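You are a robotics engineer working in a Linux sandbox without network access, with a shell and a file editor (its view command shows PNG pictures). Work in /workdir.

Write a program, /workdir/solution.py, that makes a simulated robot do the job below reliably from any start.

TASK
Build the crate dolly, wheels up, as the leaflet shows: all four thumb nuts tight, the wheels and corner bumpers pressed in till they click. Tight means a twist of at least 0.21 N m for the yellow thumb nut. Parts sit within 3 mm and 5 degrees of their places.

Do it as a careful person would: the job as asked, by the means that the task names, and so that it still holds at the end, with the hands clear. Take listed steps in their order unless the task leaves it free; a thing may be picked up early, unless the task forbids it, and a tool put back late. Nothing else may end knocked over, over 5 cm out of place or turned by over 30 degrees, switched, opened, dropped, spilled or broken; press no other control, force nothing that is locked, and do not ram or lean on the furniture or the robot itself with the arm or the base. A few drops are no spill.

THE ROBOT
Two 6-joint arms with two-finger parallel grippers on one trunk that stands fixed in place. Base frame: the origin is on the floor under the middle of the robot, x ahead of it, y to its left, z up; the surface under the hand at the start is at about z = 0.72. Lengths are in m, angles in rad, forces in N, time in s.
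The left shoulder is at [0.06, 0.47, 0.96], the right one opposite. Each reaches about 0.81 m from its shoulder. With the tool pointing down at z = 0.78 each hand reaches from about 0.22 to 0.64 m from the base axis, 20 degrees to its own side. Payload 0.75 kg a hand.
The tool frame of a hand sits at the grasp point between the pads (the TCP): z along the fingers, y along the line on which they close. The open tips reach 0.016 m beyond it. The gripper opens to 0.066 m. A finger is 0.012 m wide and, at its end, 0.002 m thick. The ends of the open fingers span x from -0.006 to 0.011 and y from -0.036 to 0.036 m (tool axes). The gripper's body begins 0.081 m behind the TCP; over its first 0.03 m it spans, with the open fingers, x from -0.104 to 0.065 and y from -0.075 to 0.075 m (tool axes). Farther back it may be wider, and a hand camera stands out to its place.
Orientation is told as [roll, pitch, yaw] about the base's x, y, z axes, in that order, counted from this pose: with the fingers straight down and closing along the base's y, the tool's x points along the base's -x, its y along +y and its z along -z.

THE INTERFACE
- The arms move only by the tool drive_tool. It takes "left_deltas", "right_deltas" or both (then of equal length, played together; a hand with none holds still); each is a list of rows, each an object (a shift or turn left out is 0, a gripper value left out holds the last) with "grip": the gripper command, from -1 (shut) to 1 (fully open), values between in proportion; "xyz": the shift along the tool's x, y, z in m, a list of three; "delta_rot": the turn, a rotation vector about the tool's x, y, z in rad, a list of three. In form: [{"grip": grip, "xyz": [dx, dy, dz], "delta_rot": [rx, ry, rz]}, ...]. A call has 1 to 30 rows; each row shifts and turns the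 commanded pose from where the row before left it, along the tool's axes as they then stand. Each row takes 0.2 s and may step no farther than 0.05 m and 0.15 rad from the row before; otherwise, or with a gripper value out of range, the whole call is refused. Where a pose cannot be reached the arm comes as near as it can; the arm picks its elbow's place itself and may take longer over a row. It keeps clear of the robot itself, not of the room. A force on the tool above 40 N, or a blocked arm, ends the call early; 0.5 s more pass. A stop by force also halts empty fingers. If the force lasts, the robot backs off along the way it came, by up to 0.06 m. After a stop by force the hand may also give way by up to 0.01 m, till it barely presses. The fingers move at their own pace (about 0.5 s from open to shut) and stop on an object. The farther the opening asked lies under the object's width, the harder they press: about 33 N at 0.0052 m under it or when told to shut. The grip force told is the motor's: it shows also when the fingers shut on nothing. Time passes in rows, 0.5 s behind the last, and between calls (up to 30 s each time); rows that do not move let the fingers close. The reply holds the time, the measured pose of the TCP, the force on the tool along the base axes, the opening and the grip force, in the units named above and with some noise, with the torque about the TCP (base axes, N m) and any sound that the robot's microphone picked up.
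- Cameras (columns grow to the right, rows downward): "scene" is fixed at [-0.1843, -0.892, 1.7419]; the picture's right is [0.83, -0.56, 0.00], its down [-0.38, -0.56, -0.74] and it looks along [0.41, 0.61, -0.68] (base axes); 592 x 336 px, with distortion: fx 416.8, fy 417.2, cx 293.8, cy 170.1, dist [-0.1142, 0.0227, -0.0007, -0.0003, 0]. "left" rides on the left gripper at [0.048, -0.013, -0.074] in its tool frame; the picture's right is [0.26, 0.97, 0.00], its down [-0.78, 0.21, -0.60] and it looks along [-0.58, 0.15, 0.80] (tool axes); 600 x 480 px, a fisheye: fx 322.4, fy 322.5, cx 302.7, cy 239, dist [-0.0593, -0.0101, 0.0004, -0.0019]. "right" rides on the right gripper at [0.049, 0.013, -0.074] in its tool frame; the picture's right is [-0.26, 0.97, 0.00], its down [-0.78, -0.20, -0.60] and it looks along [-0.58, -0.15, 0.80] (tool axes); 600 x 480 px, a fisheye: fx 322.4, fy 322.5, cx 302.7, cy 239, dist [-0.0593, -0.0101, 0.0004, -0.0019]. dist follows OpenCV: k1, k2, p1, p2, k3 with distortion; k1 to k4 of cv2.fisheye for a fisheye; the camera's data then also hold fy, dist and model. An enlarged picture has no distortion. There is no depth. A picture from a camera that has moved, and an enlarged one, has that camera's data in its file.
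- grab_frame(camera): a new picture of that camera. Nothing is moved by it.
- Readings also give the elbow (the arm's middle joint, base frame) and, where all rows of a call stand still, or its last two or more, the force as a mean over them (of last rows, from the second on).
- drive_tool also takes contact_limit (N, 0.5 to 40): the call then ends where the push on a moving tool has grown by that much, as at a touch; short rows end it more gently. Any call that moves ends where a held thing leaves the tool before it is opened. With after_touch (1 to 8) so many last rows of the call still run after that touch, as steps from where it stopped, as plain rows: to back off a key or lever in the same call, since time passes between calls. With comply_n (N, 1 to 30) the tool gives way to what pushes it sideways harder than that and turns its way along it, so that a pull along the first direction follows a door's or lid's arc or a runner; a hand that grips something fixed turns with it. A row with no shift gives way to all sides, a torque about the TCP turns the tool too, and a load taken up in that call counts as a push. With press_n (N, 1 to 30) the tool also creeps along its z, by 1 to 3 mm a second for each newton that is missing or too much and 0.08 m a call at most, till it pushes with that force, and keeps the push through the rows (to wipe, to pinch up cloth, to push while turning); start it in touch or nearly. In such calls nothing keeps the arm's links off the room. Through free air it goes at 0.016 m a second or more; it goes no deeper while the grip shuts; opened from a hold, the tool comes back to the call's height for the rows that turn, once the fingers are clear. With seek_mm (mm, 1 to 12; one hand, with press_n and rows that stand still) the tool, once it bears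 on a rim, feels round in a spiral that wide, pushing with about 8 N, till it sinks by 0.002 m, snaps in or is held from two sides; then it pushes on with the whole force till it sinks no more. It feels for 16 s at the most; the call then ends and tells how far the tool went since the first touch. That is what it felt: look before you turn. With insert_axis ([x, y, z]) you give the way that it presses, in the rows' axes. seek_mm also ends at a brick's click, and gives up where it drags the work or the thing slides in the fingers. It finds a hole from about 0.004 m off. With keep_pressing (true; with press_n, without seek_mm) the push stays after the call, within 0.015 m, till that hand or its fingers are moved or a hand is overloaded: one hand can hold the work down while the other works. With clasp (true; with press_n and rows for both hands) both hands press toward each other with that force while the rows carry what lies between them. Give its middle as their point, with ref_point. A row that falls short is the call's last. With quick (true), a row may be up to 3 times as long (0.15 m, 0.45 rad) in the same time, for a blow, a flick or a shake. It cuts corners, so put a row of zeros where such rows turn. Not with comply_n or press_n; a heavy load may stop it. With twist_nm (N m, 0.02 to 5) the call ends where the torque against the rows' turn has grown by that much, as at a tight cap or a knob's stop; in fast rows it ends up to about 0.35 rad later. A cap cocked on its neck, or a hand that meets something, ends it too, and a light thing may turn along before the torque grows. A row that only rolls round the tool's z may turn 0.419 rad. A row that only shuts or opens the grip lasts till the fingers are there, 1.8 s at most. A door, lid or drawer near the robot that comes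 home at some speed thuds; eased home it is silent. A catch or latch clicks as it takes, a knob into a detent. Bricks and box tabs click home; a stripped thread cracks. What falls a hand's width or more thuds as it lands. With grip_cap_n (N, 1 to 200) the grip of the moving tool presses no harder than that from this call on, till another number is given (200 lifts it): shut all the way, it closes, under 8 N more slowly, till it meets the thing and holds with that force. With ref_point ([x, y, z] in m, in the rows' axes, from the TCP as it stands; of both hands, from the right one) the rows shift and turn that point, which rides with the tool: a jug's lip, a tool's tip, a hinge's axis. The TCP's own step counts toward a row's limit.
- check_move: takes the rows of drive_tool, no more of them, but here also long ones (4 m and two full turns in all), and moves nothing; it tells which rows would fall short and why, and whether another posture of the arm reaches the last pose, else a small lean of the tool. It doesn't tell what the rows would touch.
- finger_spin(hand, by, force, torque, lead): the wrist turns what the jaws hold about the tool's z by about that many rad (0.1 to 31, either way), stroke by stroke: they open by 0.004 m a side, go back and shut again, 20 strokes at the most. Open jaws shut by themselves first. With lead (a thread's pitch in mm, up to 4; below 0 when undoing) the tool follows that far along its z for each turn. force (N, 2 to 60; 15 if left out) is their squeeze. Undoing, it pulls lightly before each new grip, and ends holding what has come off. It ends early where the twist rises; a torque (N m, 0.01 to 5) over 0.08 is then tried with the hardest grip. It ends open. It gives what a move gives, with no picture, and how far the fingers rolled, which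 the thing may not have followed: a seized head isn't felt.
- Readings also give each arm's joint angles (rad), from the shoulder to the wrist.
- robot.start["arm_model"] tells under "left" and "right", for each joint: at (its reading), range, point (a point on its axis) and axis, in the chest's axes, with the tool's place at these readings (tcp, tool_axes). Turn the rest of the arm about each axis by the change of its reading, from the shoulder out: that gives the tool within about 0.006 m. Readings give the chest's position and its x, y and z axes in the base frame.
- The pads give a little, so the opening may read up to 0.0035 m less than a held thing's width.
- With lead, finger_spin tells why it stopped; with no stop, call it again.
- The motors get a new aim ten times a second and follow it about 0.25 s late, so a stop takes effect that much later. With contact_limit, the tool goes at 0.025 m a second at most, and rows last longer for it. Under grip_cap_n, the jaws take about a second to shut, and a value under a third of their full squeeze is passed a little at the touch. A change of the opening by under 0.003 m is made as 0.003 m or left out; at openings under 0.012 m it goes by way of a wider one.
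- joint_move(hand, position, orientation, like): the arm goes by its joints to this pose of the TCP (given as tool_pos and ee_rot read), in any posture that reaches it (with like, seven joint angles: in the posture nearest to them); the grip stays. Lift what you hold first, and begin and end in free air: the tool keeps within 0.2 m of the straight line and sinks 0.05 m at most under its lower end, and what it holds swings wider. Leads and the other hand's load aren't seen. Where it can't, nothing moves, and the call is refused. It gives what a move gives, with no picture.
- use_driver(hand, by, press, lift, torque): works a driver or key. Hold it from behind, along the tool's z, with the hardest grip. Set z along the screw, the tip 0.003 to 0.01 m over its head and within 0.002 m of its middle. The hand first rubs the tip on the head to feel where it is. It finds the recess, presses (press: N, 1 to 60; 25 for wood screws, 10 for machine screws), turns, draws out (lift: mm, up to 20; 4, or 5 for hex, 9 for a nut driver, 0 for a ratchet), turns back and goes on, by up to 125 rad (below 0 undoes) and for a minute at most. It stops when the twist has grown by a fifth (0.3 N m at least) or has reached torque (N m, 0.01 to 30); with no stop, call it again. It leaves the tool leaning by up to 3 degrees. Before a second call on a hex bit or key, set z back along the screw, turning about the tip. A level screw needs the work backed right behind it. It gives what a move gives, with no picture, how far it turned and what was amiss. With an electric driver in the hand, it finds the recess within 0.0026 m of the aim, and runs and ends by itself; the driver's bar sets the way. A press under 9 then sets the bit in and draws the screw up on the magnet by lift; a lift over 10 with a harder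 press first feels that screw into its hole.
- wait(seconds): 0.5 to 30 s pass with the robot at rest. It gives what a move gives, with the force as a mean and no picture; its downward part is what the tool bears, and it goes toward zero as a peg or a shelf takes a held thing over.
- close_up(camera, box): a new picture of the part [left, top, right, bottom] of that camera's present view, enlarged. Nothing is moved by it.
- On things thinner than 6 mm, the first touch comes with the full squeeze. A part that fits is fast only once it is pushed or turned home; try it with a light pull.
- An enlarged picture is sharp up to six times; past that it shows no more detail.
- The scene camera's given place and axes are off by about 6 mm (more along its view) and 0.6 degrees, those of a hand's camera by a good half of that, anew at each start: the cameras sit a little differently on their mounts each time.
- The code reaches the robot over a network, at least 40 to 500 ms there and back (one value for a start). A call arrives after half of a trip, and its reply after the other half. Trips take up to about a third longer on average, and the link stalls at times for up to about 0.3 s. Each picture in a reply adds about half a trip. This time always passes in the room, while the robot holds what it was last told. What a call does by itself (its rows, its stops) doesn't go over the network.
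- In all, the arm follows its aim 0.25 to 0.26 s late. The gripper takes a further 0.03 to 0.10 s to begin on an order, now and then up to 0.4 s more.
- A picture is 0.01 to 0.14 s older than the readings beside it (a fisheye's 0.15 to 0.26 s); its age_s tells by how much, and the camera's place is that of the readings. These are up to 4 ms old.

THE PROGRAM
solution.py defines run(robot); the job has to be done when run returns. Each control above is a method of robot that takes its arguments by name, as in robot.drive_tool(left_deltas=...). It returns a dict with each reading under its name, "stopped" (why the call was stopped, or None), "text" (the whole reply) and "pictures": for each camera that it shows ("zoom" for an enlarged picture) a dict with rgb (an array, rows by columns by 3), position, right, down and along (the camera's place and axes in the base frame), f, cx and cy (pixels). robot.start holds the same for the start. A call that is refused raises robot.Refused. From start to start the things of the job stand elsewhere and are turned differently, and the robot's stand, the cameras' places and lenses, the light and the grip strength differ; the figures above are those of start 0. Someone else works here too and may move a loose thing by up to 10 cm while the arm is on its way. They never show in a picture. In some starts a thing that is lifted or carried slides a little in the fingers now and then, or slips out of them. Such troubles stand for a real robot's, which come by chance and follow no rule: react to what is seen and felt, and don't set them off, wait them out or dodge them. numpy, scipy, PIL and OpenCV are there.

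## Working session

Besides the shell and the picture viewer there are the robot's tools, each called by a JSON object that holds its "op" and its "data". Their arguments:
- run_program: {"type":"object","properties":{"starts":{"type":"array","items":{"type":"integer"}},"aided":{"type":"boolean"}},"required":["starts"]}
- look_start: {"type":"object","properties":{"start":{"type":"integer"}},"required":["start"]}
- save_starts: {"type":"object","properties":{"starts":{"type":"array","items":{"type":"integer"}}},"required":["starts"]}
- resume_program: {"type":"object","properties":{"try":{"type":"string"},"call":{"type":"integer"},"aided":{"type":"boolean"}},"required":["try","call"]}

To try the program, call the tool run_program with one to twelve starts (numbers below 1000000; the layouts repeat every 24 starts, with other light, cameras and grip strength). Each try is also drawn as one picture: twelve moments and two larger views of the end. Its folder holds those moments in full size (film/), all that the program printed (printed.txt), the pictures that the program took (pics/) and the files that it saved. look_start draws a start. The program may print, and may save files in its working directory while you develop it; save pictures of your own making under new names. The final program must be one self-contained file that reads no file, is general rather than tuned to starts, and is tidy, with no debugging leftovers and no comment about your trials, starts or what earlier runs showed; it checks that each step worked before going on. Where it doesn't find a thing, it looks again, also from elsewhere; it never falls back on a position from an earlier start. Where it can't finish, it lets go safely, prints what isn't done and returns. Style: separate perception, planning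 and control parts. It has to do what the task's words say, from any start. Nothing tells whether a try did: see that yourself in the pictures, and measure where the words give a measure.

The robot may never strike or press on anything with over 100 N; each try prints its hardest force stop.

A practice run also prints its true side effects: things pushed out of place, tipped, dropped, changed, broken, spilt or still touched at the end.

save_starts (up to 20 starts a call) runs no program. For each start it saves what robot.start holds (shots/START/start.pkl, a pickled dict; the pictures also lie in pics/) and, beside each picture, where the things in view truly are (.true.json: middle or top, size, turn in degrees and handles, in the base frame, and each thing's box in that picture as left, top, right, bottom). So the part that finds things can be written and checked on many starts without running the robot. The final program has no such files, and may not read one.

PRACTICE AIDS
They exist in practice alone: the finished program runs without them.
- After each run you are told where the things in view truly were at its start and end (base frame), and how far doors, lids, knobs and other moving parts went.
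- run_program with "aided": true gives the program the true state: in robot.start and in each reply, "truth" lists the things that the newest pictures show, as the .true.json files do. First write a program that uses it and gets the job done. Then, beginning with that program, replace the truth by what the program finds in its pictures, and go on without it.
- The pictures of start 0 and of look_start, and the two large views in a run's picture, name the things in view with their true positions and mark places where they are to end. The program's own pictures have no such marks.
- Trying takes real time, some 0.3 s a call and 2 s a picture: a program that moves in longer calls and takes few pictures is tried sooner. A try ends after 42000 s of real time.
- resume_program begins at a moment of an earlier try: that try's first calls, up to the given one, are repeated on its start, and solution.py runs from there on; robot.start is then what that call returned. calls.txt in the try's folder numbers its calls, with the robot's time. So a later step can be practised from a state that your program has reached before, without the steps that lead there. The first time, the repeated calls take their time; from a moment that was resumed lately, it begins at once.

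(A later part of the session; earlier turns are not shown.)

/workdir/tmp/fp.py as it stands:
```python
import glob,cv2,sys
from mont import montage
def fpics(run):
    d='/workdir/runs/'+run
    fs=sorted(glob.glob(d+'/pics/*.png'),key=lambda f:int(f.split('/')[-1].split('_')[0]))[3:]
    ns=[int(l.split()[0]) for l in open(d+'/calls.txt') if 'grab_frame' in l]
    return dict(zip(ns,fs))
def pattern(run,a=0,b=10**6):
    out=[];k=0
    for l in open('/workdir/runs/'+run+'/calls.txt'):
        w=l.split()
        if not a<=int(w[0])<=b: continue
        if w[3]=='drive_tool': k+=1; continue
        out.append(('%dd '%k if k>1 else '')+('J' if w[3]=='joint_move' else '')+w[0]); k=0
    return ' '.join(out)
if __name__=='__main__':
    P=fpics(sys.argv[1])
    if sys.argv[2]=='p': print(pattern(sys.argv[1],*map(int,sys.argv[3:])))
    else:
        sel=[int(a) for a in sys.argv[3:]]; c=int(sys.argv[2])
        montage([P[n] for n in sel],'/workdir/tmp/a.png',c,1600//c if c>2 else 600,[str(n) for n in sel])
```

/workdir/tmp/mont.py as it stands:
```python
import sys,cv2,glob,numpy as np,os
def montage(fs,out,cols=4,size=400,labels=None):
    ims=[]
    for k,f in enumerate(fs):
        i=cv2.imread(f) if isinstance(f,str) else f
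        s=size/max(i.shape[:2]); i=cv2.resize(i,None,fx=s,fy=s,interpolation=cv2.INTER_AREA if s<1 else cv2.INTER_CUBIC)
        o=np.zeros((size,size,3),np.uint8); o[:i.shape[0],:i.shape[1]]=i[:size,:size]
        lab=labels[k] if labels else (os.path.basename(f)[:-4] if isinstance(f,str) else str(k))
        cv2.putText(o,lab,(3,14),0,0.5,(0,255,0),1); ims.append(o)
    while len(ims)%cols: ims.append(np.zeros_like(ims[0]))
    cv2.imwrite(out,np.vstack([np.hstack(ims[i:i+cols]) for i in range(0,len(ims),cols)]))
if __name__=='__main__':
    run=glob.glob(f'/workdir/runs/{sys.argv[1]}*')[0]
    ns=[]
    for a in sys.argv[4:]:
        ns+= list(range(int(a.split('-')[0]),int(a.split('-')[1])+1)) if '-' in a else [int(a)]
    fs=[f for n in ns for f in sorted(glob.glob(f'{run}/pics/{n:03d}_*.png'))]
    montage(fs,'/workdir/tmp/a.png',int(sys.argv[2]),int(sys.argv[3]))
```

View /workdir/tmp/a.png

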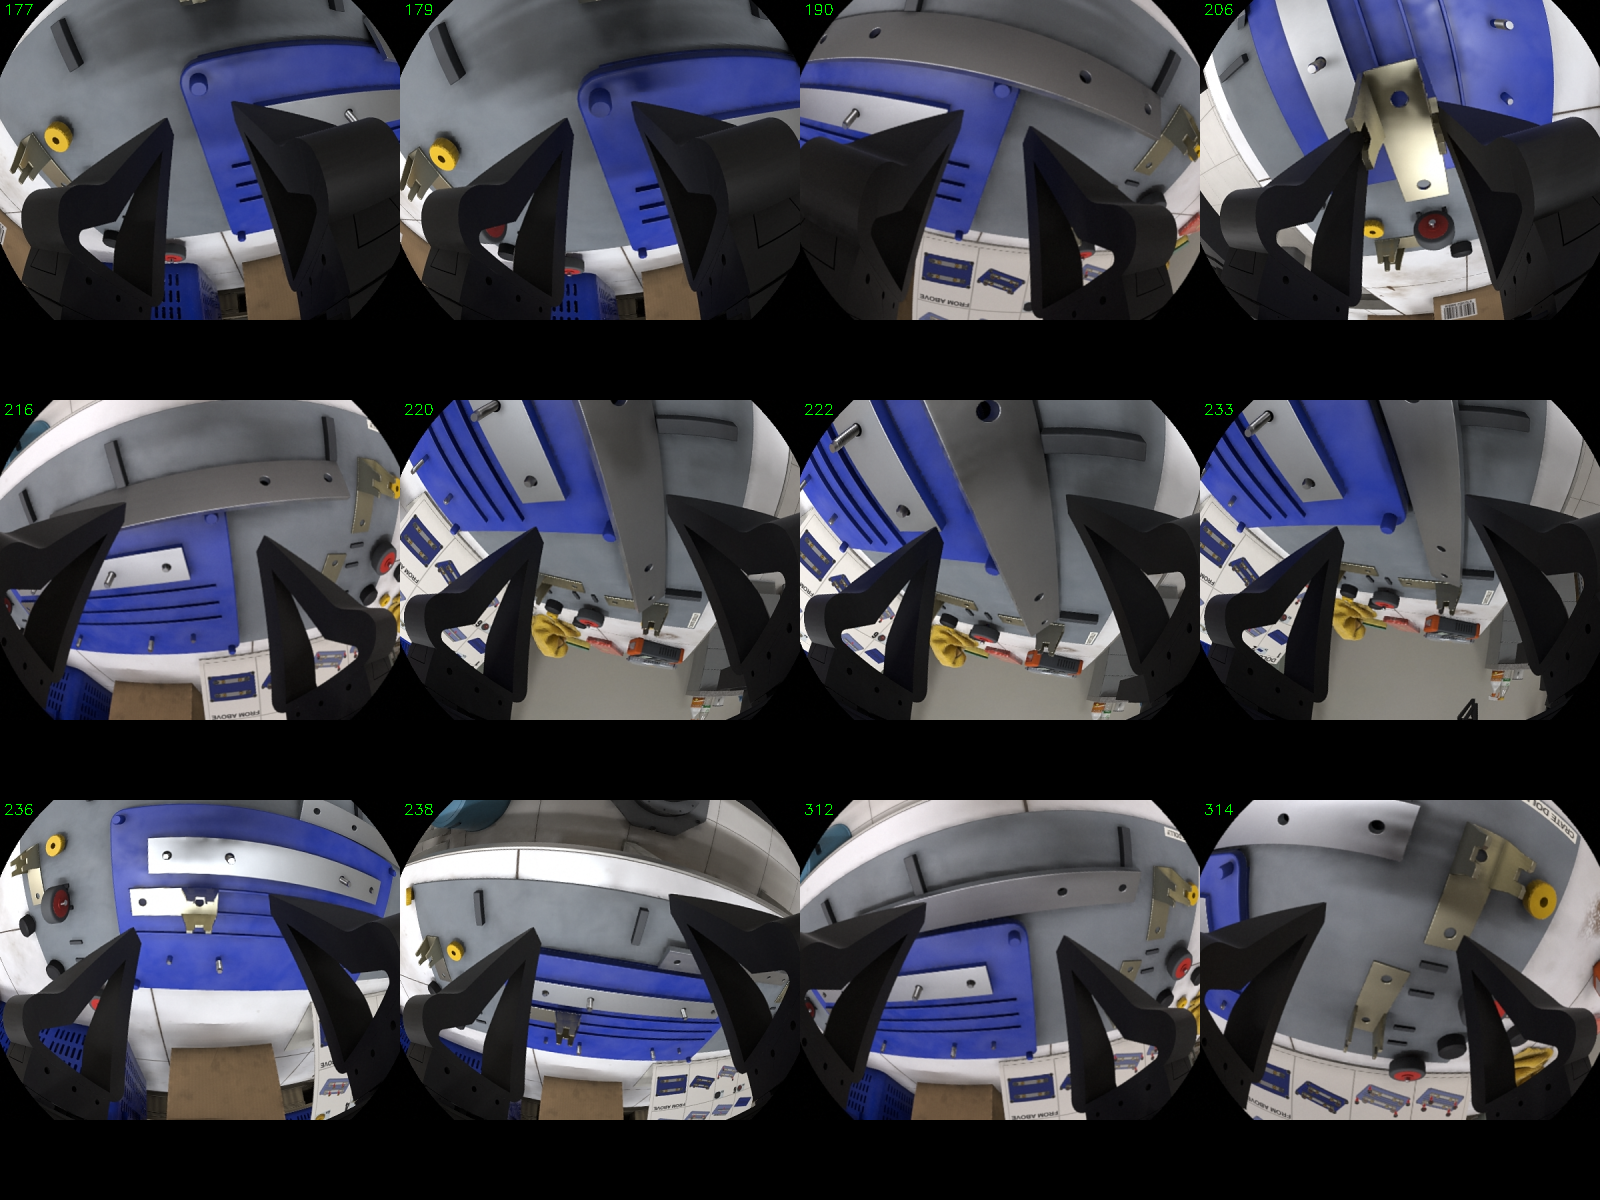

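```bash
cd /workdir/tmp; python3 fp.py 039_start176 4 40 62 69 81 92 128 130 138 145 148 159 168
```

```text
(no output)
```

View /workdir/tmp/a.png

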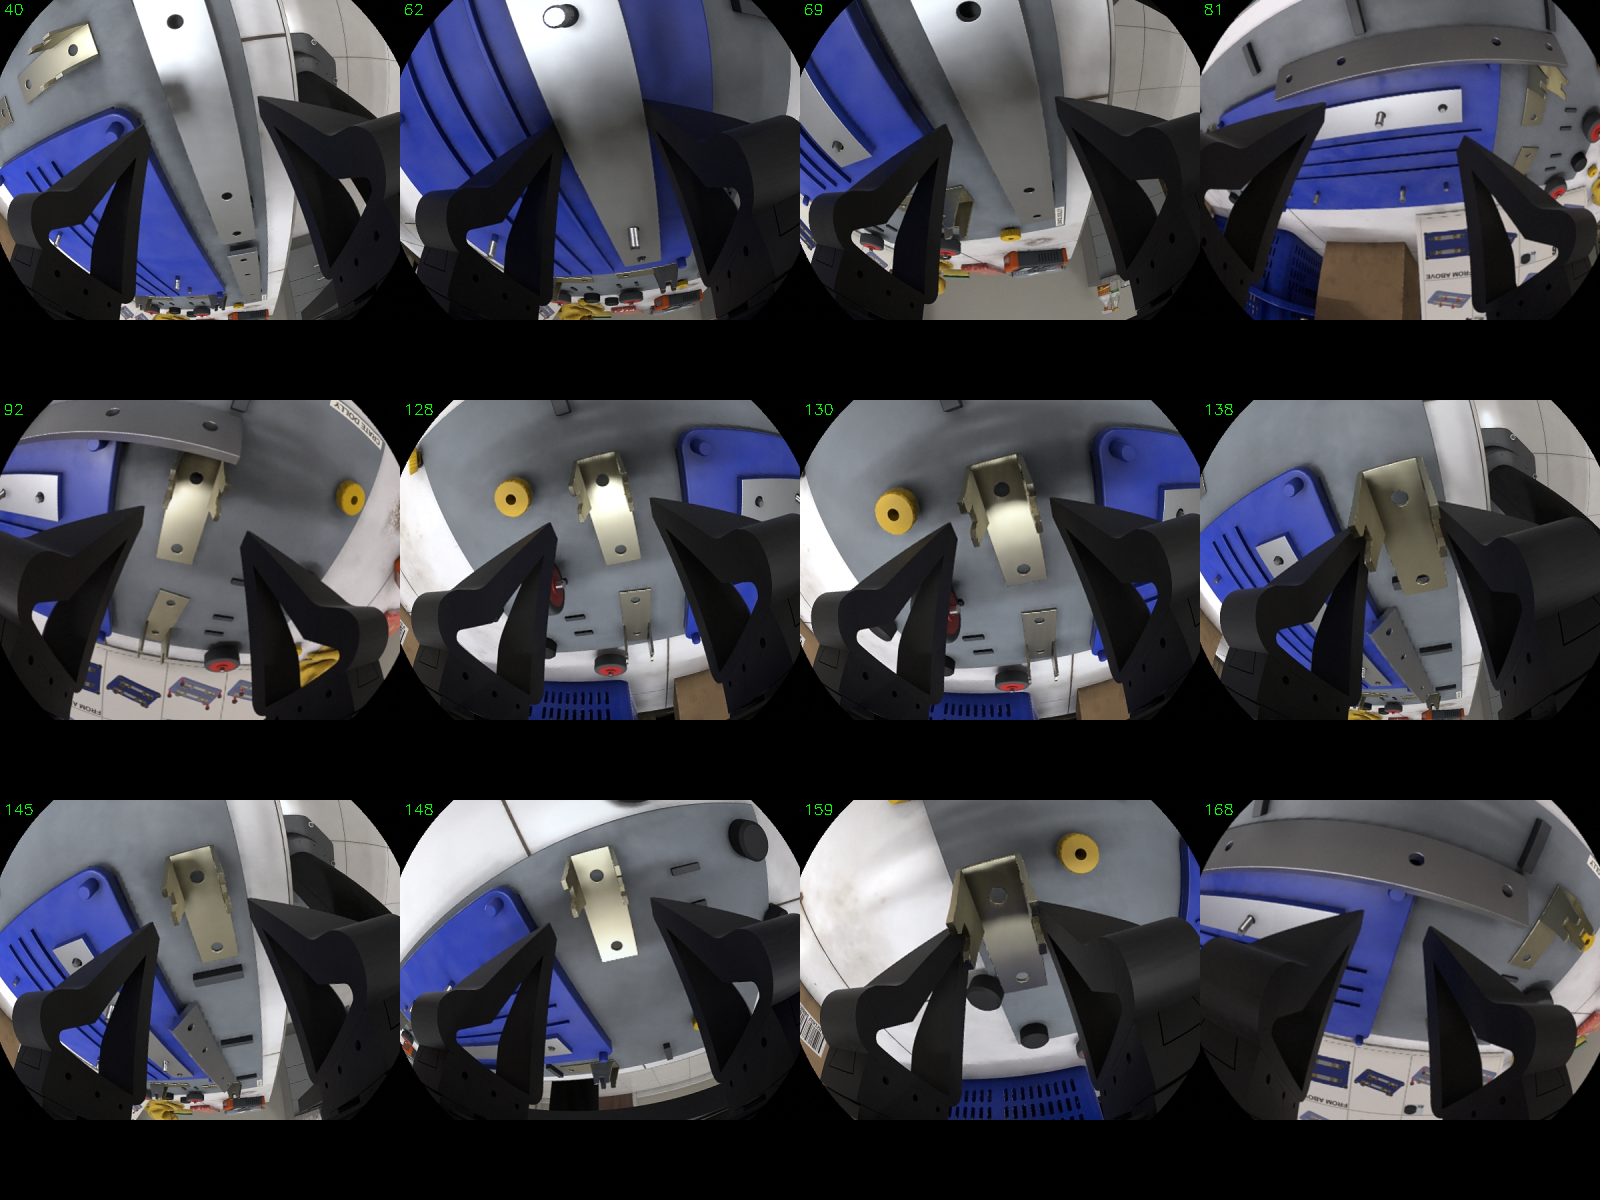

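```bash
cd /workdir; cat src/p8_plan.py
```

```text
from p7_room import *
from p5_hand import *
from collections import Counter, namedtuple
# ======================================================================
# Planning: poses and ways for the hands
# ======================================================================

HOVER = 45 * MM
LONGEST = 0.597
MOST_ROLL = {"brace": 0.65, "nut": 0.4}


def strain(chain, tools, slack=0.0):
    """How awkward each pose is for the arm; endless where the arm cannot take it."""
    q, stretch = chain.solve(tools), chain.stretch(tools)
    lean = np.arccos(np.clip(-tools[..., 2, 2], -1, 1))
    cost = ((lean / (30 * DEG)) ** 2 + 0.5 * q[..., 3] ** 2 + 1.5 * ramp(stretch, 0.575, LONGEST)
            + ramp(stretch, 0.26, 0.18) + ramp(np.abs(q[..., 5]), 2.2, 2.9)
            + ramp(q[..., 4], 0.6, 0.3) + ramp(q[..., 4], 1.9, 2.1))
    hovering = np.linalg.norm(chain.wrist(tools) + HOVER * EZ, axis=-1)
    possible = (chain.allows(q, 0.06 - 12 * slack) & (np.maximum(stretch, hovering - 3 * MM) < LONGEST + slack)
                & (np.abs(q[..., 3]) < 1.7 + 25 * slack) & (lean < 66 * DEG + 25 * slack))
    return np.where(possible, cost, np.inf)


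def pose_costs(hand, kind, tools, fingers, relief, slack=0.0):
    """The cost of coming straight down to each of these poses; the slack eases the limits."""
    level = np.abs(tools[..., 2, 1]) < MOST_ROLL.get(kind, 0.25) + 20 * slack
    costs = np.where(level, strain(hand.chain, tools, slack), np.inf)
    left = np.isfinite(costs)
    gaps = relief.gaps(tools[left], BODY_POINTS[hand.side], Relief.WIDE)
    costs[left] += np.where(gaps < 9 * MM - 1.5 * slack, np.inf, 2 * ramp(gaps, 22 * MM, 9 * MM))
    left = np.isfinite(costs)
    costs[left] += relief.crowding(tools[left], fingers, 0.5 * MM - slack)
    return costs


def grip_costs(hand, kind, frame, relief, grips=None, slack=0.0, turns=SYMMETRIES):
    """For a part at this pose: the cost of each grip (rows) in each turn about the part (columns)."""
    grips = grips or GRIPS[kind]
    tools = frame @ turns[kind] @ np.array([grip.tool for grip in grips])[:, None]
    costs = np.empty(tools.shape[:2])
    for width in {grip.width for grip in grips}:
        rows = [k for k, grip in enumerate(grips) if grip.width == width]
        costs[rows] = pose_costs(hand, kind, tools[rows], grips[rows[0]].fingers, relief, slack)
    return costs + [[grip.cost] for grip in grips]


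def place_costs(hand, kind, world, place, relief, grips=None, slack=0.0):
    """The grip costs at a seat or a spot; over a corner of the deck the camera sees most if it looks inwards."""
    costs = grip_costs(hand, kind, world.carrier_frame(place.carrier) @ place.local, relief, grips, slack)
    if kind == "bumper" and isinstance(place, Seat):
        costs += 0.8 * (1 + SYMMETRIES[kind][:, :2, 0] @ unit(np.sign(place.local[:2, 3])))
    return costs


def within_reach(chain, tool):
    """The pose, drawn towards the shoulder if it is too far out."""
    return shifted(tool, -unit(chain.wrist(tool)) * max(0, chain.stretch(tool) - LONGEST - 3 * MM))


def hand_points(hand):
    """In the tool's axes: points on the hand and on what it holds."""
    load = [carry(hand.load.local, PART_POINTS[hand.load.kind])] if hand.load else []
    return np.vstack([finger_points(hand.width), BODY_POINTS[hand.side], *load])


def route(hand, start, goal, relief):
    """Poses that take the hand and its load from start to goal, no higher than they must be; or None."""
    chain = hand.chain
    first, last = chain.solve(start), chain.solve(goal)
    count = math.ceil(max(np.abs(last - first).max() / 0.11, np.linalg.norm(goal[:3, 3] - start[:3, 3]) / 0.03, 1))
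    shares = np.linspace(0, 1, count + 1)
    points, margin = hand_points(hand), 28 * MM if hand.load and hand.load.kind == "brace" else 14 * MM
    for bow in (0, 0.06, 0.12, -0.06):
        tools = np.array([chain.forward(first + share * (last - first)) for share in shares])
        tools[:, :3, 3] = np.linspace(start[:3, 3], goal[:3, 3], count + 1)
        tools[:, 0, 3] -= bow * np.sin(math.pi * shares)
        lacks = np.maximum(margin - relief.gaps(tools, points, Relief.WIDE), 0)
        rises = [lacks[max(0, k - 2):k + 3].max() for k in range(count + 1)]
        tools = [within_reach(chain, shifted(tool, rise * EZ)) for tool, rise in zip(tools, rises)]
        tools = [*line(start, tools[0], 0.02)[:-1], *tools, *line(tools[-1], goal, 0.015)]
        q = chain.solve(np.array(tools))
        if max(rises) < 0.16 and chain.allows(q, -0.05).all() and np.abs(np.diff(q, axis=0)).max() < 0.5:
            return tools


def viewpoint(hand, point, distance=0.24, swing=0.0):
    """A pose from which the hand's camera has the point in plain view; or None."""
    away = point - hand.chain.shoulder
    for pitch in range(0, 41, 10):
        tool = tool_pose((0.5 * math.atan2(away[1], away[0]) + swing) / DEG, pitch)
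        tool[:3, 3] = point - tool[:3, :3] @ (distance * about_y(-20 * DEG)[:, 2] + hand.mount[:3, 3])
        if hand.chain.stretch(tool) < 0.59 and hand.chain.allows(hand.chain.solve(tool), 0.1):
            return tool


# ======================================================================
# Planning: where the deck stands while the hands work on it
# ======================================================================

BLOCK_EDGE = BLOCK_X + BLOCK_HALF[0]
HOME = tuple(DECK_HOME[:2, 3])
NEAR_STATION = 12 * MM
STATIONS = [(x * MM, y * MM) for x in (40, 18, -50, -72, -94, -135) for y in range(-55, 56, 11)]


def lifted_deck(station, tilt):
    """On the mat: the deck's pose with its near edge raised."""
    return pose((station[0] + DECK_HALF[0], station[1], 0), about_y(tilt)) @ pose((-DECK_HALF[0], 0, DECK_THICKNESS))


def resting_deck(station):
    """On the mat: the deck lies flat, or with its near part on the braces' blocks, or wholly on them."""
    if station[0] < BLOCK_EDGE:
        return pose((*station, BLOCK_HEIGHT + SLAB))
    rise = (BLOCK_HEIGHT + SLAB - DECK_THICKNESS) * (station[0] - DECK_HALF[0] < BLOCK_EDGE)
    return lifted_deck(station, rise / (station[0] + DECK_HALF[0] - BLOCK_EDGE))


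def clearances(points, start, end, extent):
    """How far the deck stays from these points of the mat, at each moment of its way between two stations."""
    offsets = points[:, None, :2] - np.linspace(start, end, 12)
    return np.maximum(extent[0] - offsets, offsets - extent[1]).max(-1).min(0)


def peg_hold(hand, pitch):
    """On the deck: the tool round the near peg on its side."""
    return tool_pose(0, pitch, (-PEG_X, math.copysign(PEG_Y, hand.chain.shoulder[1]), 2 * MM))


def clear_of_trunk(hand, tool):
    x, _, z = carry(tool, BODY_POINTS[hand.side]).T
    return np.maximum(x - TRUNK_FRONT, z - TRUNK_TOP).min() > 6 * MM


def peg_pitch(hands, decks):
    """A pitch with which these hands can hold their pegs with the deck at these poses; or None."""
    for pitch in (8, 0, -8, -15, -22):
        tools = [(hand, deck @ peg_hold(hand, pitch)) for hand in hands for deck in decks]
        if all(clear_of_trunk(hand, tool) and strain(hand.chain, tool, 2 * MM) < np.inf for hand, tool in tools):
            return pitch


def unease(hands, seat, mat, station):
    """How hard the work on a seat is with the deck at this station."""
    if seat.is_handle:
        return 0.0 if distance(station, HOME) < NEAR_STATION else np.inf
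    deck = mat @ resting_deck(station)
    tools = deck @ seat.local @ PLAIN_GRIPS[seat.kind]
    cost = min(strain(hand.chain, tools).min() + 1.5 * (seat.local[1, 3] * hand.chain.shoulder[1] < 0)
               for hand in hands.values())
    if seat.kind == "nut":
        tools = deck @ seat.local @ SPINNING_POSES
        cost = 0.5 * min(cost, 1.5) + min(strain(hand.chain, tools).min() for hand in hands.values())
    overhang = BLOCK_EDGE - station[0] - seat.local[0, 3]
    if overhang > 0.055:
        return np.inf if seat.kind in ("nut", "wheel") else cost + 0.4
    return 0.7 * cost + 0.3 * (overhang > 0.01) if seat.kind == "wheel" else cost


# ======================================================================
# Planning: the next step of the job
# ======================================================================

Carry = namedtuple("Carry", "cost hand part grip turn seat spot")
Fasten = namedtuple("Fasten", "cost hand seat tool peg_pitch")
Nudge = namedtuple("Nudge", "cost hand part start end")
Shift = namedtuple("Shift", "station pitch")
Spot = namedtuple("Spot", "carrier local plain", defaults=[False])

PRESS_OPENINGS = {"wheel": 22 * MM, "bumper": 0.0}


def spinning_pose(yaw):
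    """From the nut's underside: the pads round the nut, and the middle of the wrist on its axis."""
    return tool_pose(yaw, math.asin(TIP_MIDDLE / (Chain.HAND + TIP)) / DEG, (0, 0, 5.5 * MM))


def pressing_poses(kind):
    """From the part's origin, in the deck's axes: the fingertips' lowest corners on its top."""
    top = BUMPER_HEIGHT if kind == "bumper" else math.sqrt(WHEEL_RADIUS ** 2 - (PRESS_OPENINGS[kind] / 2) ** 2)
    yaws = range(0, 360, 10) if kind == "bumper" else [base + yaw for base in (0, 180) for yaw in range(-30, 31, 10)]
    tools = [(tool_pose(yaw, pitch, (0, 0, top)), pitch) for yaw in yaws for pitch in range(-24, 49, 6)]
    return np.array([shifted(tool, -4.9 * MM * np.sign(pitch) * tool[:3, 0]) for tool, pitch in tools])


def make_spots(kind):
    """Places where a part may be put down for a while; the plain ones lie in a grid on the mat."""
    if kind == "brace":
        return ([Spot("deck", pose(millimetres((-12, y, 4)))) for y in (-90, -65, -40, 0, 40, 65, 90)]
                + [Spot("deck", pose(millimetres((-116, 0, 0))))]
                + [Spot("mat", pose(millimetres((0, y, 0)), about_z(math.pi / 2))) for y in (-385, -245, 245, 385)])
    spots = [Spot("mat", pose((x * MM, y * MM, AXLE_REACH * (kind == "wheel")), about_z(yaw * DEG)), True)
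             for x in range(-140, 141, 40) for y in range(-385, 386, 55)
             for yaw in range(0, 360, 45 if kind == "fork" else 360)]
    if kind == "wheel":
        spots += [Spot("mat", pose((*middle, WHEEL_RADIUS), about_z(math.pi / 2) @ Z_TO_X)) for middle in CHOCKS]
        return spots + [Spot("deck", pose((-14 * MM, y * MM, WHEEL_RADIUS), Z_TO_X)) for y in (-60, -20, 20, 60)]
    if kind == "fork":
        return spots + [Spot("deck", pose(millimetres((-14, y, 4)), about_z(yaw)))
                        for y in (-100, -50, 0, 50, 100) for yaw in (0, math.pi)]
    return spots + [Spot("deck", pose(millimetres((-109, y, 0)))) for y in (-75, -25, 25, 75)]


def side_spots(kind, radius):
    """Places where a round part may stand on its rim, halfway through being turned over."""
    return [Spot("mat", pose((x * MM, y * MM, radius), about_z(yaw * DEG) @ Z_TO_X) @ pose(-MIDDLES[kind]), True)
            for x in (-110, -30, 50) for y in range(-385, 386, 55) for yaw in range(0, 360, 45)]


SPOTS = {kind: make_spots(kind) for kind in KINDS}
SIDE_SPOTS = {"nut": side_spots("nut", 14.7 * MM), "bumper": side_spots("bumper", 18 * MM)}
SPINNING_POSES = np.array([spinning_pose(yaw) for yaw in range(0, 360, 30)])
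PRESSING_POSES = {kind: pressing_poses(kind) for kind in PRESS_OPENINGS}


def cheapest(steps):
    return min((step for step in steps if step and step.cost < np.inf), key=lambda step: step.cost, default=None)


class Planner:
    """Chooses each step anew from the state of the world; what has failed before costs more."""

    EXTRA_CARRY, SKEWED, EASY, HOPELESS = 3.5, 5.0, 1.8, 16.0
    MOST_REGRIPS, MOST_NUDGES = 4, 14

    def __init__(self, hands, world):
        self.hands, self.world = hands, world
        self.failures = Counter()
        self.target, self.nudges, self.impasses, self.may_improvise = None, 0, 0, False

    @property
    def slack(self):
        return min(self.impasses, 3) * MM

    def relent(self):
        """With no step in sight: forgive what has failed, and allow grips with less room."""
        self.impasses += 1
        self.may_improvise = self.impasses > 1
        self.failures.clear()
        self.world.absent.clear()
        for part in self.world.loose():
            part.regrips = 0

    def blame(self, step):
        if isinstance(step, Carry):
            row = GRIPS[step.part.kind].index(step.grip)
            self.failures.update([(step.part, row), (step.part, row, step.turn), (step.seat, row)])
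        elif isinstance(step, Fasten):
            self.failures[step.seat, step.hand] += 1
        elif isinstance(step, Shift):
            self.failures[step.station,] += 1
            self.target = None

    @property
    def station(self):
        return tuple((inverse(self.world.mat) @ self.world.deck)[:2, 3])

    def pick_costs(self, hand, part, relief):
        costs = grip_costs(hand, part.kind, self.world.frame(part), relief, slack=self.slack, turns=PICK_TURNS)
        costs[:, len(SYMMETRIES[part.kind]):] += self.SKEWED
        for key, count in self.failures.items():
            if key[0] is part:
                costs[key[1:]] += count
        return costs

    def seat_costs(self, hand, seat, relief):
        """The cost of each grip at this seat; far seats go first, as parts on the near ones would be in the way."""
        costs = place_costs(hand, seat.kind, self.world, seat, relief, slack=self.slack).min(1)
        costs += (seat.local[0, 3] < 0) * (3 if seat.kind == "wheel" else 1)
        return costs + [self.failures[seat, row] for row in range(len(costs))]

    def carry(self, hand, part, picks, puts, seat=None, spot=None):
        picks = picks[:, :len(SYMMETRIES["brace"])] if seat and seat.kind == "brace" else picks
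        totals = picks.min(1) + puts
        best = totals.argmin()
        return Carry(totals[best] + 2 * ramp(part.score, 0.7, 0.4), hand, part, GRIPS[part.kind][best],
                     picks[best].argmin(), seat, spot)

    def free_spots(self, kind, spots, relief, way):
        """Of these spots, those with room for such a part, off this way of the deck."""
        def cost(spot):
            points = carry(spot.local, PART_POINTS[kind])[:, :2]
            if spot.carrier == "deck":
                return max(0, (np.abs(points) - DECK_HALF).max()) / (30 * MM)
            fits = (np.abs(points) < MAT_HALF - 4 * MM).all() and clearances(points, *way, extent).min() > 25 * MM
            return 1.0 * (spot.plain and kind == "wheel") if fits else np.inf

        extent, points = self.extent(), PART_POINTS[kind]
        spots = [spot for spot in spots if cost(spot) < np.inf]
        frames = np.array([self.world.carrier_frame(spot.carrier) @ spot.local for spot in spots]).reshape(-1, 4, 4)
        costs = relief.crowding(frames, points, (-3 if kind == "wheel" else -0.7) * MM) + [*map(cost, spots)]
        costs += 4 * (relief.gaps(frames, points, Relief.WIDE) < -5 * MM) * [spot.carrier == "mat" for spot in spots]
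        return [(spot, frame, cost) for spot, frame, cost in zip(spots, frames, costs) if cost < np.inf]

    def put_down(self, part, relief, onward, way):
< truncated 55 characters > comes after; or else a step that turns the part over."""
        if part.kind == "fork" and part.local[2, 2] < 0.5:
            return self.tip_over(part, relief)
        return (self.carry_to_spot(part, SPOTS[part.kind], 48 if part.kind == "fork" else 12, relief, onward, way)
                or self.carry_to_spot(part, SIDE_SPOTS.get(part.kind, ()), 64, relief, onward, way))

    def carry_to_spot(self, part, spots, count, relief, onward, way):
        spots, steps, known = self.free_spots(part.kind, spots, relief, way), [], {}
        for hand in self.hands.values():
            picks = self.pick_costs(hand, part, relief)
            for k in self.promising(hand, spots, count) if picks.min() < np.inf else ():
                spot, frame, crowding = spots[k]
                if k not in known:
                    known[k] = {h: grip_costs(h, part.kind, frame, relief).min(1) for h in self.hands.values()}
                steps.append(self.carry(hand, part, picks, known[k][hand] + crowding + onward(known[k]), spot=spot))
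        return cheapest(steps)

    def promising(self, hand, spots, count):
        """The special spots, and of the plain ones some in easy reach of this hand and some between the hands."""
        places = np.array([frame[:2, 3] for _, frame, _ in spots]).reshape(-1, 2)
        crowding = 0.1 * np.array([cost for _, _, cost in spots])
        reaches = {h: np.linalg.norm(places - h.chain.shoulder[:2], axis=1) for h in self.hands.values()}
        return {*(k for k, (spot, _, _) in enumerate(spots) if not spot.plain),
                *np.argsort(np.abs(reaches[hand] - 0.42) + crowding)[:count],
                *np.argsort(np.max(list(reaches.values()), axis=0) + crowding)[:count // 2]}

    def nudge(self, part, relief, pushes):
        """The best of these pushes with the shut fingers, each given by its cost, its point and its way."""
        steps, crowded = [], Relief(self.world)
        for cost, point, way in pushes if self.nudges < self.MOST_NUDGES else ():
            tips = point + np.outer((-9 * MM, 22 * MM), unit(way * (1, 1, 0)))
            tools = np.array([[tool_pose(yaw, pitch, end) for end in tips]
                              for yaw in range(0, 360, 20) for pitch in range(0, 41, 10)])
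            for hand in self.hands.values():
                costs = pose_costs(hand, part.kind, tools, finger_points(0), relief).sum(1)
                costs += 5 * (crowded.gaps(tools[:, 0], finger_points(0), Relief.TIGHT) < 0)
                start, end = inverse(self.world.frame(part)) @ tools[costs.argmin()]
                steps.append(Nudge(2 * self.EXTRA_CARRY + cost + costs.min(), hand, part, start, end))
        return cheapest(steps)

    def tip_over(self, fork, relief):
        """A push that tips a fork over which lies on its side or on its cheeks."""
        frame = self.world.frame(fork)
        if abs(frame[2, 0]) > 0.7:
            pushes = [((math.copysign(9.3, frame[2, 0]), -32, 3), -frame[:3, 2])]
        else:
            pushes = [((16.3 * side, -10, 7), -side * frame[:3, 0]) for side in (1, -1)]
        return self.nudge(fork, relief, [(0, carry(frame, millimetres(point)), way) for point, way in pushes])

    def shove(self, part):
        """A push on the top of a part that takes it towards more room on the mat."""
        relief, points = Relief(self.world, [part]), carry(self.world.frame(part), PART_POINTS[part.kind])
        level = points[:, 2].max() - min(0.45 * np.ptp(points[:, 2]), 14 * MM)
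        top, pushes = points[points[:, 2] > level], []
        middle = np.r_[top[:, :2].mean(0), level]
        for way in circle(1, 0, 12):
            moved = points + 22 * MM * way
            cost = -relief.gaps(np.eye(4), moved, Relief.ROOMY) / (3 * MM) + 5 * (1 - self.world.over_mat(moved).mean())
            pushes.append((cost, middle + ((top - middle) @ way).min() * way, way))
        return self.nudge(part, relief, pushes)

    def spot_for_load(self, hand):
        """The nearest spot at which the hand can put down what it holds, as it holds it; or None."""
        relief, part = Relief(self.world), hand.load
        grips = [Grip(inverse(part.local), hand.width)]
        for spots, slack in ((SPOTS, 0.0), (SIDE_SPOTS, 0.0), (SPOTS, 3.5 * MM)):
            spots = self.free_spots(part.kind, spots.get(part.kind, ()), relief, (self.station,) * 2)
            step = cheapest(Carry(grip_costs(hand, part.kind, frame, relief, grips, slack).min() + crowding
                                  + 5 * distance(frame[:3, 3], hand.tool[:3, 3]), hand, part, grips[0], 0, None, spot)
                            for spot, frame, crowding in spots)
            if step:
                return step

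    def put_away(self, part, way):
        def onward(costs):
            return 0.5 * min(cost.min() for cost in costs.values()) if part.kind != "brace" else 0

        return self.put_down(part, Relief(self.world, [part]), onward, way)

    def robbery(self, part, seat):
        """The cost of taking a part across the deck from a side that needs it."""
        side = np.sign(part.local[1, 3])
        needed = sum(other.kind == part.kind and not other.part and other.local[1, 3] * side > 0
                     for other in self.world.seats)
        spare = sum(other.local[1, 3] * side > 0 for other in self.world.loose(part.kind)) - needed
        return 1.5 * self.EXTRA_CARRY * (part.carrier == "mat" and seat.local[1, 3] * side < 0 and spare < 1)

    def bring(self, parts, seats):
        """The best carry of one of these parts towards one of these seats: straight there, or by way of a new grip."""
        options = []
        for part in parts:
            relief = Relief(self.world, [part])
            puts = {hand: {seat: self.seat_costs(hand, seat, relief) for seat in seats} for hand in self.hands.values()}
            steps = []
            for hand in self.hands.values():
                picks = self.pick_costs(hand, part, relief)
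                steps += [self.carry(hand, part, picks, costs + self.robbery(part, seat), seat)
                          for seat, costs in puts[hand].items()]
            onward = {hand: np.min([costs + self.robbery(part, seat) for seat, costs in puts[hand].items()], axis=0)
                      for hand in puts}
            options.append((part, relief, onward, cheapest(steps)))
        direct = cheapest(option[3] for option in options)
        if direct and direct.cost < 2 * self.EXTRA_CARRY:
            return direct
        return cheapest([direct] + [self.put_down(
            part, relief, lambda costs: self.EXTRA_CARRY + min((costs[h] + puts[h]).min() for h in puts),
            (self.station,) * 2) for part, relief, puts, _ in options if part.regrips < self.MOST_REGRIPS])

    def spin(self, hand, seat):
        """Turning a nut, best with the other hand on a peg that is far enough from it."""
        costs = strain(hand.chain, self.world.deck @ seat.local @ SPINNING_POSES)
        apart = seat.local[1, 3] * hand.chain.shoulder[1] > 0
        pitch = peg_pitch([hand.other], [self.world.deck]) if apart and self.failures[seat, hand] < 2 else None
        return Fasten(costs.min() + (pitch is None) + self.failures[seat, hand], hand, seat, None, pitch)

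    def press(self, hand, seat):
        """Pressing a part home, best so that the push does not load the weak joint of the forearm."""
        poses, fingers = PRESSING_POSES[seat.kind], finger_points(PRESS_OPENINGS[seat.kind])
        tools = self.world.deck @ pose(seat.local[:3, 3]) @ poses
        costs = pose_costs(hand, seat.kind, tools, fingers, Relief(self.world, [seat.part]))
        for k in np.flatnonzero(np.isfinite(costs)):
            costs[k] += (hand.chain.jacobian(hand.chain.solve(tools[k]))[2, 3] / 0.015) ** 2
        return Fasten(costs.min() + self.failures[seat, hand], hand, seat, poses[costs.argmin()], None)

    def fasten(self, seat):
        return cheapest((self.spin if seat.kind == "nut" else self.press)(hand, seat) for hand in self.hands.values())

    def blocks(self, part, seat):
        """Whether a loose part lies on a seat or close to it."""
        points = carry(self.world.deck @ seat.local, PART_POINTS[seat.kind])
        return part.carrier == "deck" and self.world.body(part).distance(points).min() < 4 * MM

    def work(self, seats):
        """The best step on these seats with the deck where it is; what lies in their way goes first."""
        empty = [seat for seat in seats if not seat.part]
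        for part in self.world.loose():
            if any(self.blocks(part, seat) for seat in seats) and part.regrips < self.MOST_REGRIPS:
                step = empty and part.kind == empty[0].kind and self.bring([part], empty)
                step = step or self.put_away(part, (self.station,) * 2)
                if step and step.cost < self.HOPELESS:
                    return step
        step = cheapest(self.fasten(seat) for seat in seats if seat.part)
        return step or (self.bring(self.world.loose(empty[0].kind), empty) if empty else None)

    def extent(self):
        """The corners of the deck with the loose parts that ride on it."""
        points = np.vstack([-DECK_HALF, DECK_HALF, *(carry(part.local, PART_POINTS[part.kind])[:, :2]
                                                     for part in self.world.loose() if part.carrier == "deck")])
        return points.min(0), points.max(0)

    def in_the_way(self, station):
        """The parts on the mat that the deck would come too close to, and those that it would take out of reach."""
        def hinders(part):
            if part.carrier == "deck":
                return self.reaches(part, self.station) and not self.reaches(part, station)
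            gaps = clearances(carry(part.local, PART_POINTS[part.kind]), self.station, station, extent)
            return gaps.min() < min(14 * MM, gaps[0] - 1 * MM)

        extent = self.extent()
        return [part for part in self.world.loose() if hinders(part)]

    def shifting_pitch(self, station):
        return peg_pitch(self.hands.values(), (self.world.deck, self.world.mat @ resting_deck(station)))

    def worth(self, station, stages):
        """How much of the job can be done in its order at this station, less what it takes to get there."""
        worth = -2.0 * len(self.in_the_way(station)) - 6 * np.abs(np.subtract(station, HOME)).sum()
        for seats in stages:
            costs = np.array([unease(self.hands, seat, self.world.mat, station) for seat in seats])
            worth += np.maximum(3 - costs, 0).sum()
            if costs.max() > self.EASY:
                break
        return worth

    def shift(self, station, parts):
        """The next step that takes the deck to this station, with these parts in its way."""
        self.target = station
        if not parts:
            return Shift(station, self.shifting_pitch(station))
        if all(part.regrips < self.MOST_REGRIPS for part in parts):
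            return cheapest(self.put_away(part, (self.station, station)) for part in parts)

    def reaches(self, part, station):
        """Whether a hand can get at a part that rides on the deck, with the deck at this station."""
        frame = self.world.mat @ resting_deck(station) @ part.local
        tools = frame @ SYMMETRIES[part.kind][:, None] @ np.array([grip.tool for grip in GRIPS[part.kind]])
        return any(np.isfinite(strain(hand.chain, tools)[np.abs(tools[..., 2, 1]) < 0.25]).any()
                   for hand in self.hands.values())

    def can_shift(self, station):
        return distance(station, self.station) > NEAR_STATION and self.shifting_pitch(station) is not None

    def move_deck(self, stages, helps):
        """The next step that takes the deck to the best of the stations that help; or None."""
        stations = [station for station in STATIONS
                    if self.failures[station,] < 2 and helps(station) and self.can_shift(station)]
        stuck = {part for part in self.world.loose() if part.regrips >= self.MOST_REGRIPS}
        for station in sorted(stations, key=lambda station: -self.worth(station, stages)):
            parts = self.in_the_way(station)
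            step = stuck.isdisjoint(parts) and self.shift(station, parts)
            if step:
                return step
            stuck.update(parts if stuck.isdisjoint(parts) else ())
        self.target = None

    def is_stuck(self, part):
        relief = Relief(self.world, [part])
        return all(self.pick_costs(hand, part, relief).min() == np.inf for hand in self.hands.values())

    def make_room(self, part):
        """A step that takes a close neighbour away from this part; or None."""
        points = carry(self.world.frame(part), PART_POINTS[part.kind])
        return cheapest(self.put_away(other, (self.station,) * 2) for other in self.world.loose()
                        if other is not part and self.world.body(other).distance(points).min() < 25 * MM)

    def improvise(self, stages):
        """Once for each impasse, and each time in another way: change something, so that a step may open up."""
        def serves(station):
            return any(unease(self.hands, seat, self.world.mat, station) < self.EASY for seat in stages[0])

        if not self.may_improvise:
            return None
        self.may_improvise = False
        needed, stuck = self.world.loose(stages[0][0].kind), list(filter(self.is_stuck, self.world.loose()))
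        parts = [part for part in needed if part in stuck] or stuck or needed
        remedies = [lambda: cheapest(map(self.make_room, parts)), lambda: cheapest(map(self.shove, parts)),
                    lambda: self.move_deck(stages, serves)]
        return next(filter(None, (remedies[(self.impasses + 1 + k) % 3]() for k in range(3))), None)

    def next_step(self, stages):
        """The next step towards the open seats, given stage by stage; or None if there is none."""
        def eases_work(station):
            return any(unease(self.hands, seat, self.world.mat, station) < min(self.EASY - 0.2, cost - 0.4)
                       for seat, cost in costs.items())

        def fetches_part(station):
            return any(self.reaches(part, station) and not self.reaches(part, self.station)
                       for part in self.world.loose(stages[0][0].kind) if part.carrier == "deck")

        step = self.target and self.can_shift(self.target) and self.shift(self.target, self.in_the_way(self.target))
        if step:
            return step
        self.target = None
        costs = {seat: unease(self.hands, seat, self.world.mat, self.station) for seat in stages[0]}
        return (self.work([seat for seat in stages[0] if costs[seat] < self.EASY])
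                or self.move_deck(stages, eases_work)
                or self.work([seat for seat in stages[0] if costs[seat] < np.inf])
                or self.move_deck(stages, fetches_part)
                or self.improvise(stages))
```

```bash
cd /workdir; cat src/p7_room.py
```

```text
from p0_base import *
from p1b_kit import *
from p2_kin import *
from p4b_world import *
# ======================================================================
# Planning: the room that the hand needs, and ways to hold the parts
# ======================================================================


def outline_points(corners, spacing):
    """Points along a closed outline."""
    corners = np.asarray(corners, float)
    return np.vstack([np.linspace(a, b, math.ceil(np.linalg.norm(b - a) / spacing), endpoint=False)
                      for a, b in zip(corners, np.roll(corners, -1, axis=0))])


def frame_points(x, y, z, spacing):
    return outline_points([(x[0], y[0], z), (x[1], y[0], z), (x[1], y[1], z), (x[0], y[1], z)], spacing)


def finger_points(width, levels=(15.7, 11, 6, 0, -7, -15, -25, -35, -48, -64)):
    sections = np.array([(-64, -29, 29, 7, 34), (-48, -23, 29, 6, 28), (-35, -18, 21, 4.8, 23.3),
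                         (15.7, 0.2, 10, 0, 1.8)])
    rings = []
    for z in levels:
        back, front, inner, outer = (np.interp(z, sections[:, 0], column) for column in sections[:, 1:].T)
        rings.append(frame_points((back, front), (inner, outer), z, 6 + (16 - z) / 12))
    one = millimetres(np.vstack(rings)) + (0, width / 2, 0)
    return np.vstack([one, one * (1, -1, 1)])


def body_points(side):
    """The hand behind the fingers: rail, camera, motor, the block at its back, and the wrist."""
    camera = (0, 26) if side == "right" else (-26, 0)
    boxes = [((-20, 16), (-75, 75), (-70, -96)), ((46, 65), camera, (-72, -92)),
             ((-35, 30), (-20, 20), (-110, -150)), ((-104, -66), (-22, 22), (-92, -135))]
    rings = [frame_points(x, y, z, 19) for x, y, levels in boxes for z in levels]
    return millimetres(np.vstack(rings + [circle(38, z, 10) for z in (-170, -200, -225)]))


BODY_POINTS = {side: body_points(side) for side in ("left", "right")}


class Relief:
    """The height of all that is on the table, grown sideways a little, some more, and widely."""

    CELL = 2 * MM
    LOW, HIGH = np.array([-0.1, -0.9]), np.array([1.0, 0.9])
    TIGHT, ROOMY, WIDE = range(3)

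    def __init__(self, world, without=()):
        self.axes = [np.arange(low, high, self.CELL, dtype=np.float32) for low, high in zip(self.LOW, self.HIGH)]
        heights = self.surroundings(world.mat)
        heights[self.axes[0] < TRUNK_FRONT] = TRUNK_TOP
        held = [part for part in world.parts if part.held]
        for body in (world.body("mat"), *world.bodies(without=(*without, *held))):
            for solid in body.shape.solids:
                self.draw(heights, solid, body.frame)
        self.maps = [cv2.dilate(heights, cv2.getStructuringElement(cv2.MORPH_ELLIPSE, (size, size)))
                     for size in (3, 7, 11)]
        x, y = self.grid(inverse(world.mat))
        self.maps[self.WIDE] = np.maximum(self.maps[self.WIDE], np.float32(TABLE_TOP + CLUTTER * (np.abs(y) > 0.48)))
        x, y = self.grid(np.eye(4))
        for chain in world.belief.chains.values():
            self.maps[self.WIDE][np.hypot(x - chain.shoulder[0], y - chain.shoulder[1]) < 0.09] = chain.shoulder[2]

    def grid(self, frame):
        x, y = self.axes[0][:, None], self.axes[1][None, :]
        return [a * x + b * y + (c * MAT_TOP + d) for a, b, c, d in frame[:2].astype(np.float32)]

    def surroundings(self, mat):
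        """The table, with the leaflet and the crates that stand behind the mat and the carton to its right."""
        x, y = self.grid(inverse(mat))
        behind, beside = x - np.where((y > 0.03) & (y < 0.46), 0.208, 0.27), np.minimum(x + 0.09, -0.72 - y)
        return (TABLE_TOP + np.clip(5 * np.maximum(behind, beside), 0, 0.4)).astype(np.float32)

    def draw(self, heights, solid, frame):
        corners = carry(frame, solid.corners)[:, :2]
        low = np.maximum(np.floor((corners.min(0) - self.LOW) / self.CELL).astype(int), 0)
        high = np.maximum(np.ceil((corners.max(0) - self.LOW) / self.CELL).astype(int) + 1, 0)
        window = tuple(slice(a, b) for a, b in zip(low, high))
        x, y = self.axes[0][window[0], None], self.axes[1][None, window[1]]
        top, bottom = np.full(heights[window].shape, np.inf), np.full(heights[window].shape, -np.inf)
        for a, b, c, d in solid.planes @ inverse(frame):
            level = (0.5 * self.CELL * math.hypot(a, b) - d - a * x - b * y) / (c if abs(c) > 1e-6 else 1e-6)
            if c > -1e-6:
                top = np.minimum(top, level)
            else:
                bottom = np.maximum(bottom, level)
        heights[window] = np.where(top >= bottom, np.maximum(top, heights[window]), heights[window])

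    def gaps(self, frames, points, grown):
        """For each frame, the least height of the points that ride on it over what is below them."""
        placed = frames[..., :3, :3] @ points.T + frames[..., :3, 3:]
        rows, columns = (np.clip((placed[..., k, :] - self.LOW[k]) / self.CELL + 0.5, 0, len(self.axes[k]) - 1)
                         .astype(np.int32) for k in (0, 1))
        return (placed[..., 2, :] - self.maps[grown][rows, columns]).min(-1)

    def crowding(self, frames, points, least):
        """A cost for small things that come near others; endless where they would touch."""
        tight, roomy = (self.gaps(frames, points, grown) for grown in (self.TIGHT, self.ROOMY))
        return np.where(tight < least, np.inf, 1.5 * ramp(roomy, least, least - 5 * MM))


def tool_pose(yaw, pitch, tips=(0, 0, 0), depth=0.0):
    """The fingertips pass this point by the depth; a pitch leans the hand to the side of its camera."""
    axes = about_z(yaw * DEG) @ about_y(-pitch * DEG) @ DOWN
    return pose(tips - axes @ (TIP_MIDDLE, 0, TIP - depth), axes)


class Grip:
    """A way to hold a part: the tool's pose in the part's frame, and the width between the pads."""

    def __init__(self, tool, width, cost=0.0):
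        self.tool, self.width, self.cost = tool, width, cost
        self.opening = min(width + 15 * MM, FULL_WIDTH)
        self.fingers = np.vstack([finger_points(self.opening), finger_points(width, (15.7, 11))])


def grip_from_above(yaw, pitch, middle, lowest, width, cost=0.0):
    """The pads lie round this middle, and no corner of a fingertip is lower than told."""
    depth = (middle[2] - lowest - 4.9 * abs(math.sin(pitch * DEG))) / math.cos(pitch * DEG)
    return Grip(tool_pose(yaw, pitch, millimetres(middle), depth * MM), width * MM, cost)


def turning_grips(height, width, depth):
    """Grips for a round part that lies on its side or upside down."""
    return [Grip(tool_pose(0, side * pitch, (0, 0, height * MM), reach * MM), width * MM, 1.0)
            for side in (1, -1) for pitch, reach in ((45, 3), (90, 5), (135, depth))]


def make_grips():
    pitches = (0, 8, 16, 24, 31, 38, 45, -12, -24)
    upright = pose(axes=Z_TO_X.T)
    return {
        "brace": [grip_from_above(-90, pitch, (0, y, 4), 1.5, 39.8, cost)
                  for y, cost in ((0, 0.5), (23, 0)) for pitch in pitches[:5]],
        "fork": [grip_from_above(yaw, pitch, (0, -3, 27), 20, 32.6, cost)
                 for yaw, cost in ((-90, 0), (90, 1)) for pitch in pitches],
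        "nut": [grip_from_above(0, pitch, (0, 0, 11), lowest, 29.4, cost)
                for lowest, cost in ((3, 0), (7, 1.5)) for pitch in pitches] + turning_grips(11, 29.4, 0),
        "bumper": [grip_from_above(0, pitch, (0, 0, 12), lowest, 36, cost)
                   for lowest, cost in ((5, 0), (9, 1.5)) for pitch in pitches] + turning_grips(10.5, 36, 4),
        "wheel": [Grip(upright @ tool_pose(90, 0, (0, 0, reach * MM)), 20.2 * MM, cost)
                  for reach, cost in ((11, 0), (15, 1))]
                 + [Grip(tool_pose(0, pitch, depth=6 * MM), 2 * WHEEL_RADIUS, 0.5) for pitch in range(-85, 91, 5)],
    }


def spins(count):
    return np.array([pose(axes=about_z(2 * math.pi * k / count)) for k in range(count)])


def skews(middle):
    """Small turns of the hand about this point of a part, which the closing jaws then force on the part."""
    return [twisted(np.eye(4), np.array([0, 0, 0, 0, roll, yaw]) * DEG, middle)
            for roll in (-13, 0, 13) for yaw in (-18, 0, 18) if roll or yaw]


def edge_skews():
    """Turns of the hand about the lower edge of a brace that leans on something, to come at it level."""
    turns = [twisted(np.eye(4), (0, 0, 0, 0, -side * roll * DEG, 0), millimetres((side * 19.9, 0, 4)))
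             for side in (1, -1) for roll in (14, 28)]
    return [shifted(frame, rise * EZ) @ spin for frame in turns for rise in (1.5 * MM, 4 * MM) for spin in spins(2)]


def plain_grips(kind):
    """The tool's poses in the usual grips, all round the part."""
    turns = SYMMETRIES[kind][::2 if len(SYMMETRIES[kind]) > 2 else 1]
    return (turns[:, None] @ np.array([grip.tool for grip in GRIPS[kind] if grip.cost < 1])).reshape(-1, 4, 4)


CLUTTER = 45 * MM
GRIPS = make_grips()
SYMMETRIES = {"brace": spins(2), "fork": spins(1), "nut": spins(24), "bumper": spins(24),
              "wheel": np.concatenate([spins(24), spins(24) @ pose(axes=DOWN)])}
PICK_TURNS = dict(SYMMETRIES, fork=np.array([np.eye(4), *skews(millimetres((0, -3, 27)))]),
                  brace=np.array([*spins(2), *edge_skews()]))
PLAIN_GRIPS = {kind: plain_grips(kind) for kind in KINDS}
```

```bash
cd /workdir/tmp; python3 fp.py 039_start171 4 80 128 130 143 146 248 250 263 342 344 353 405
```

```text
(no output)
```

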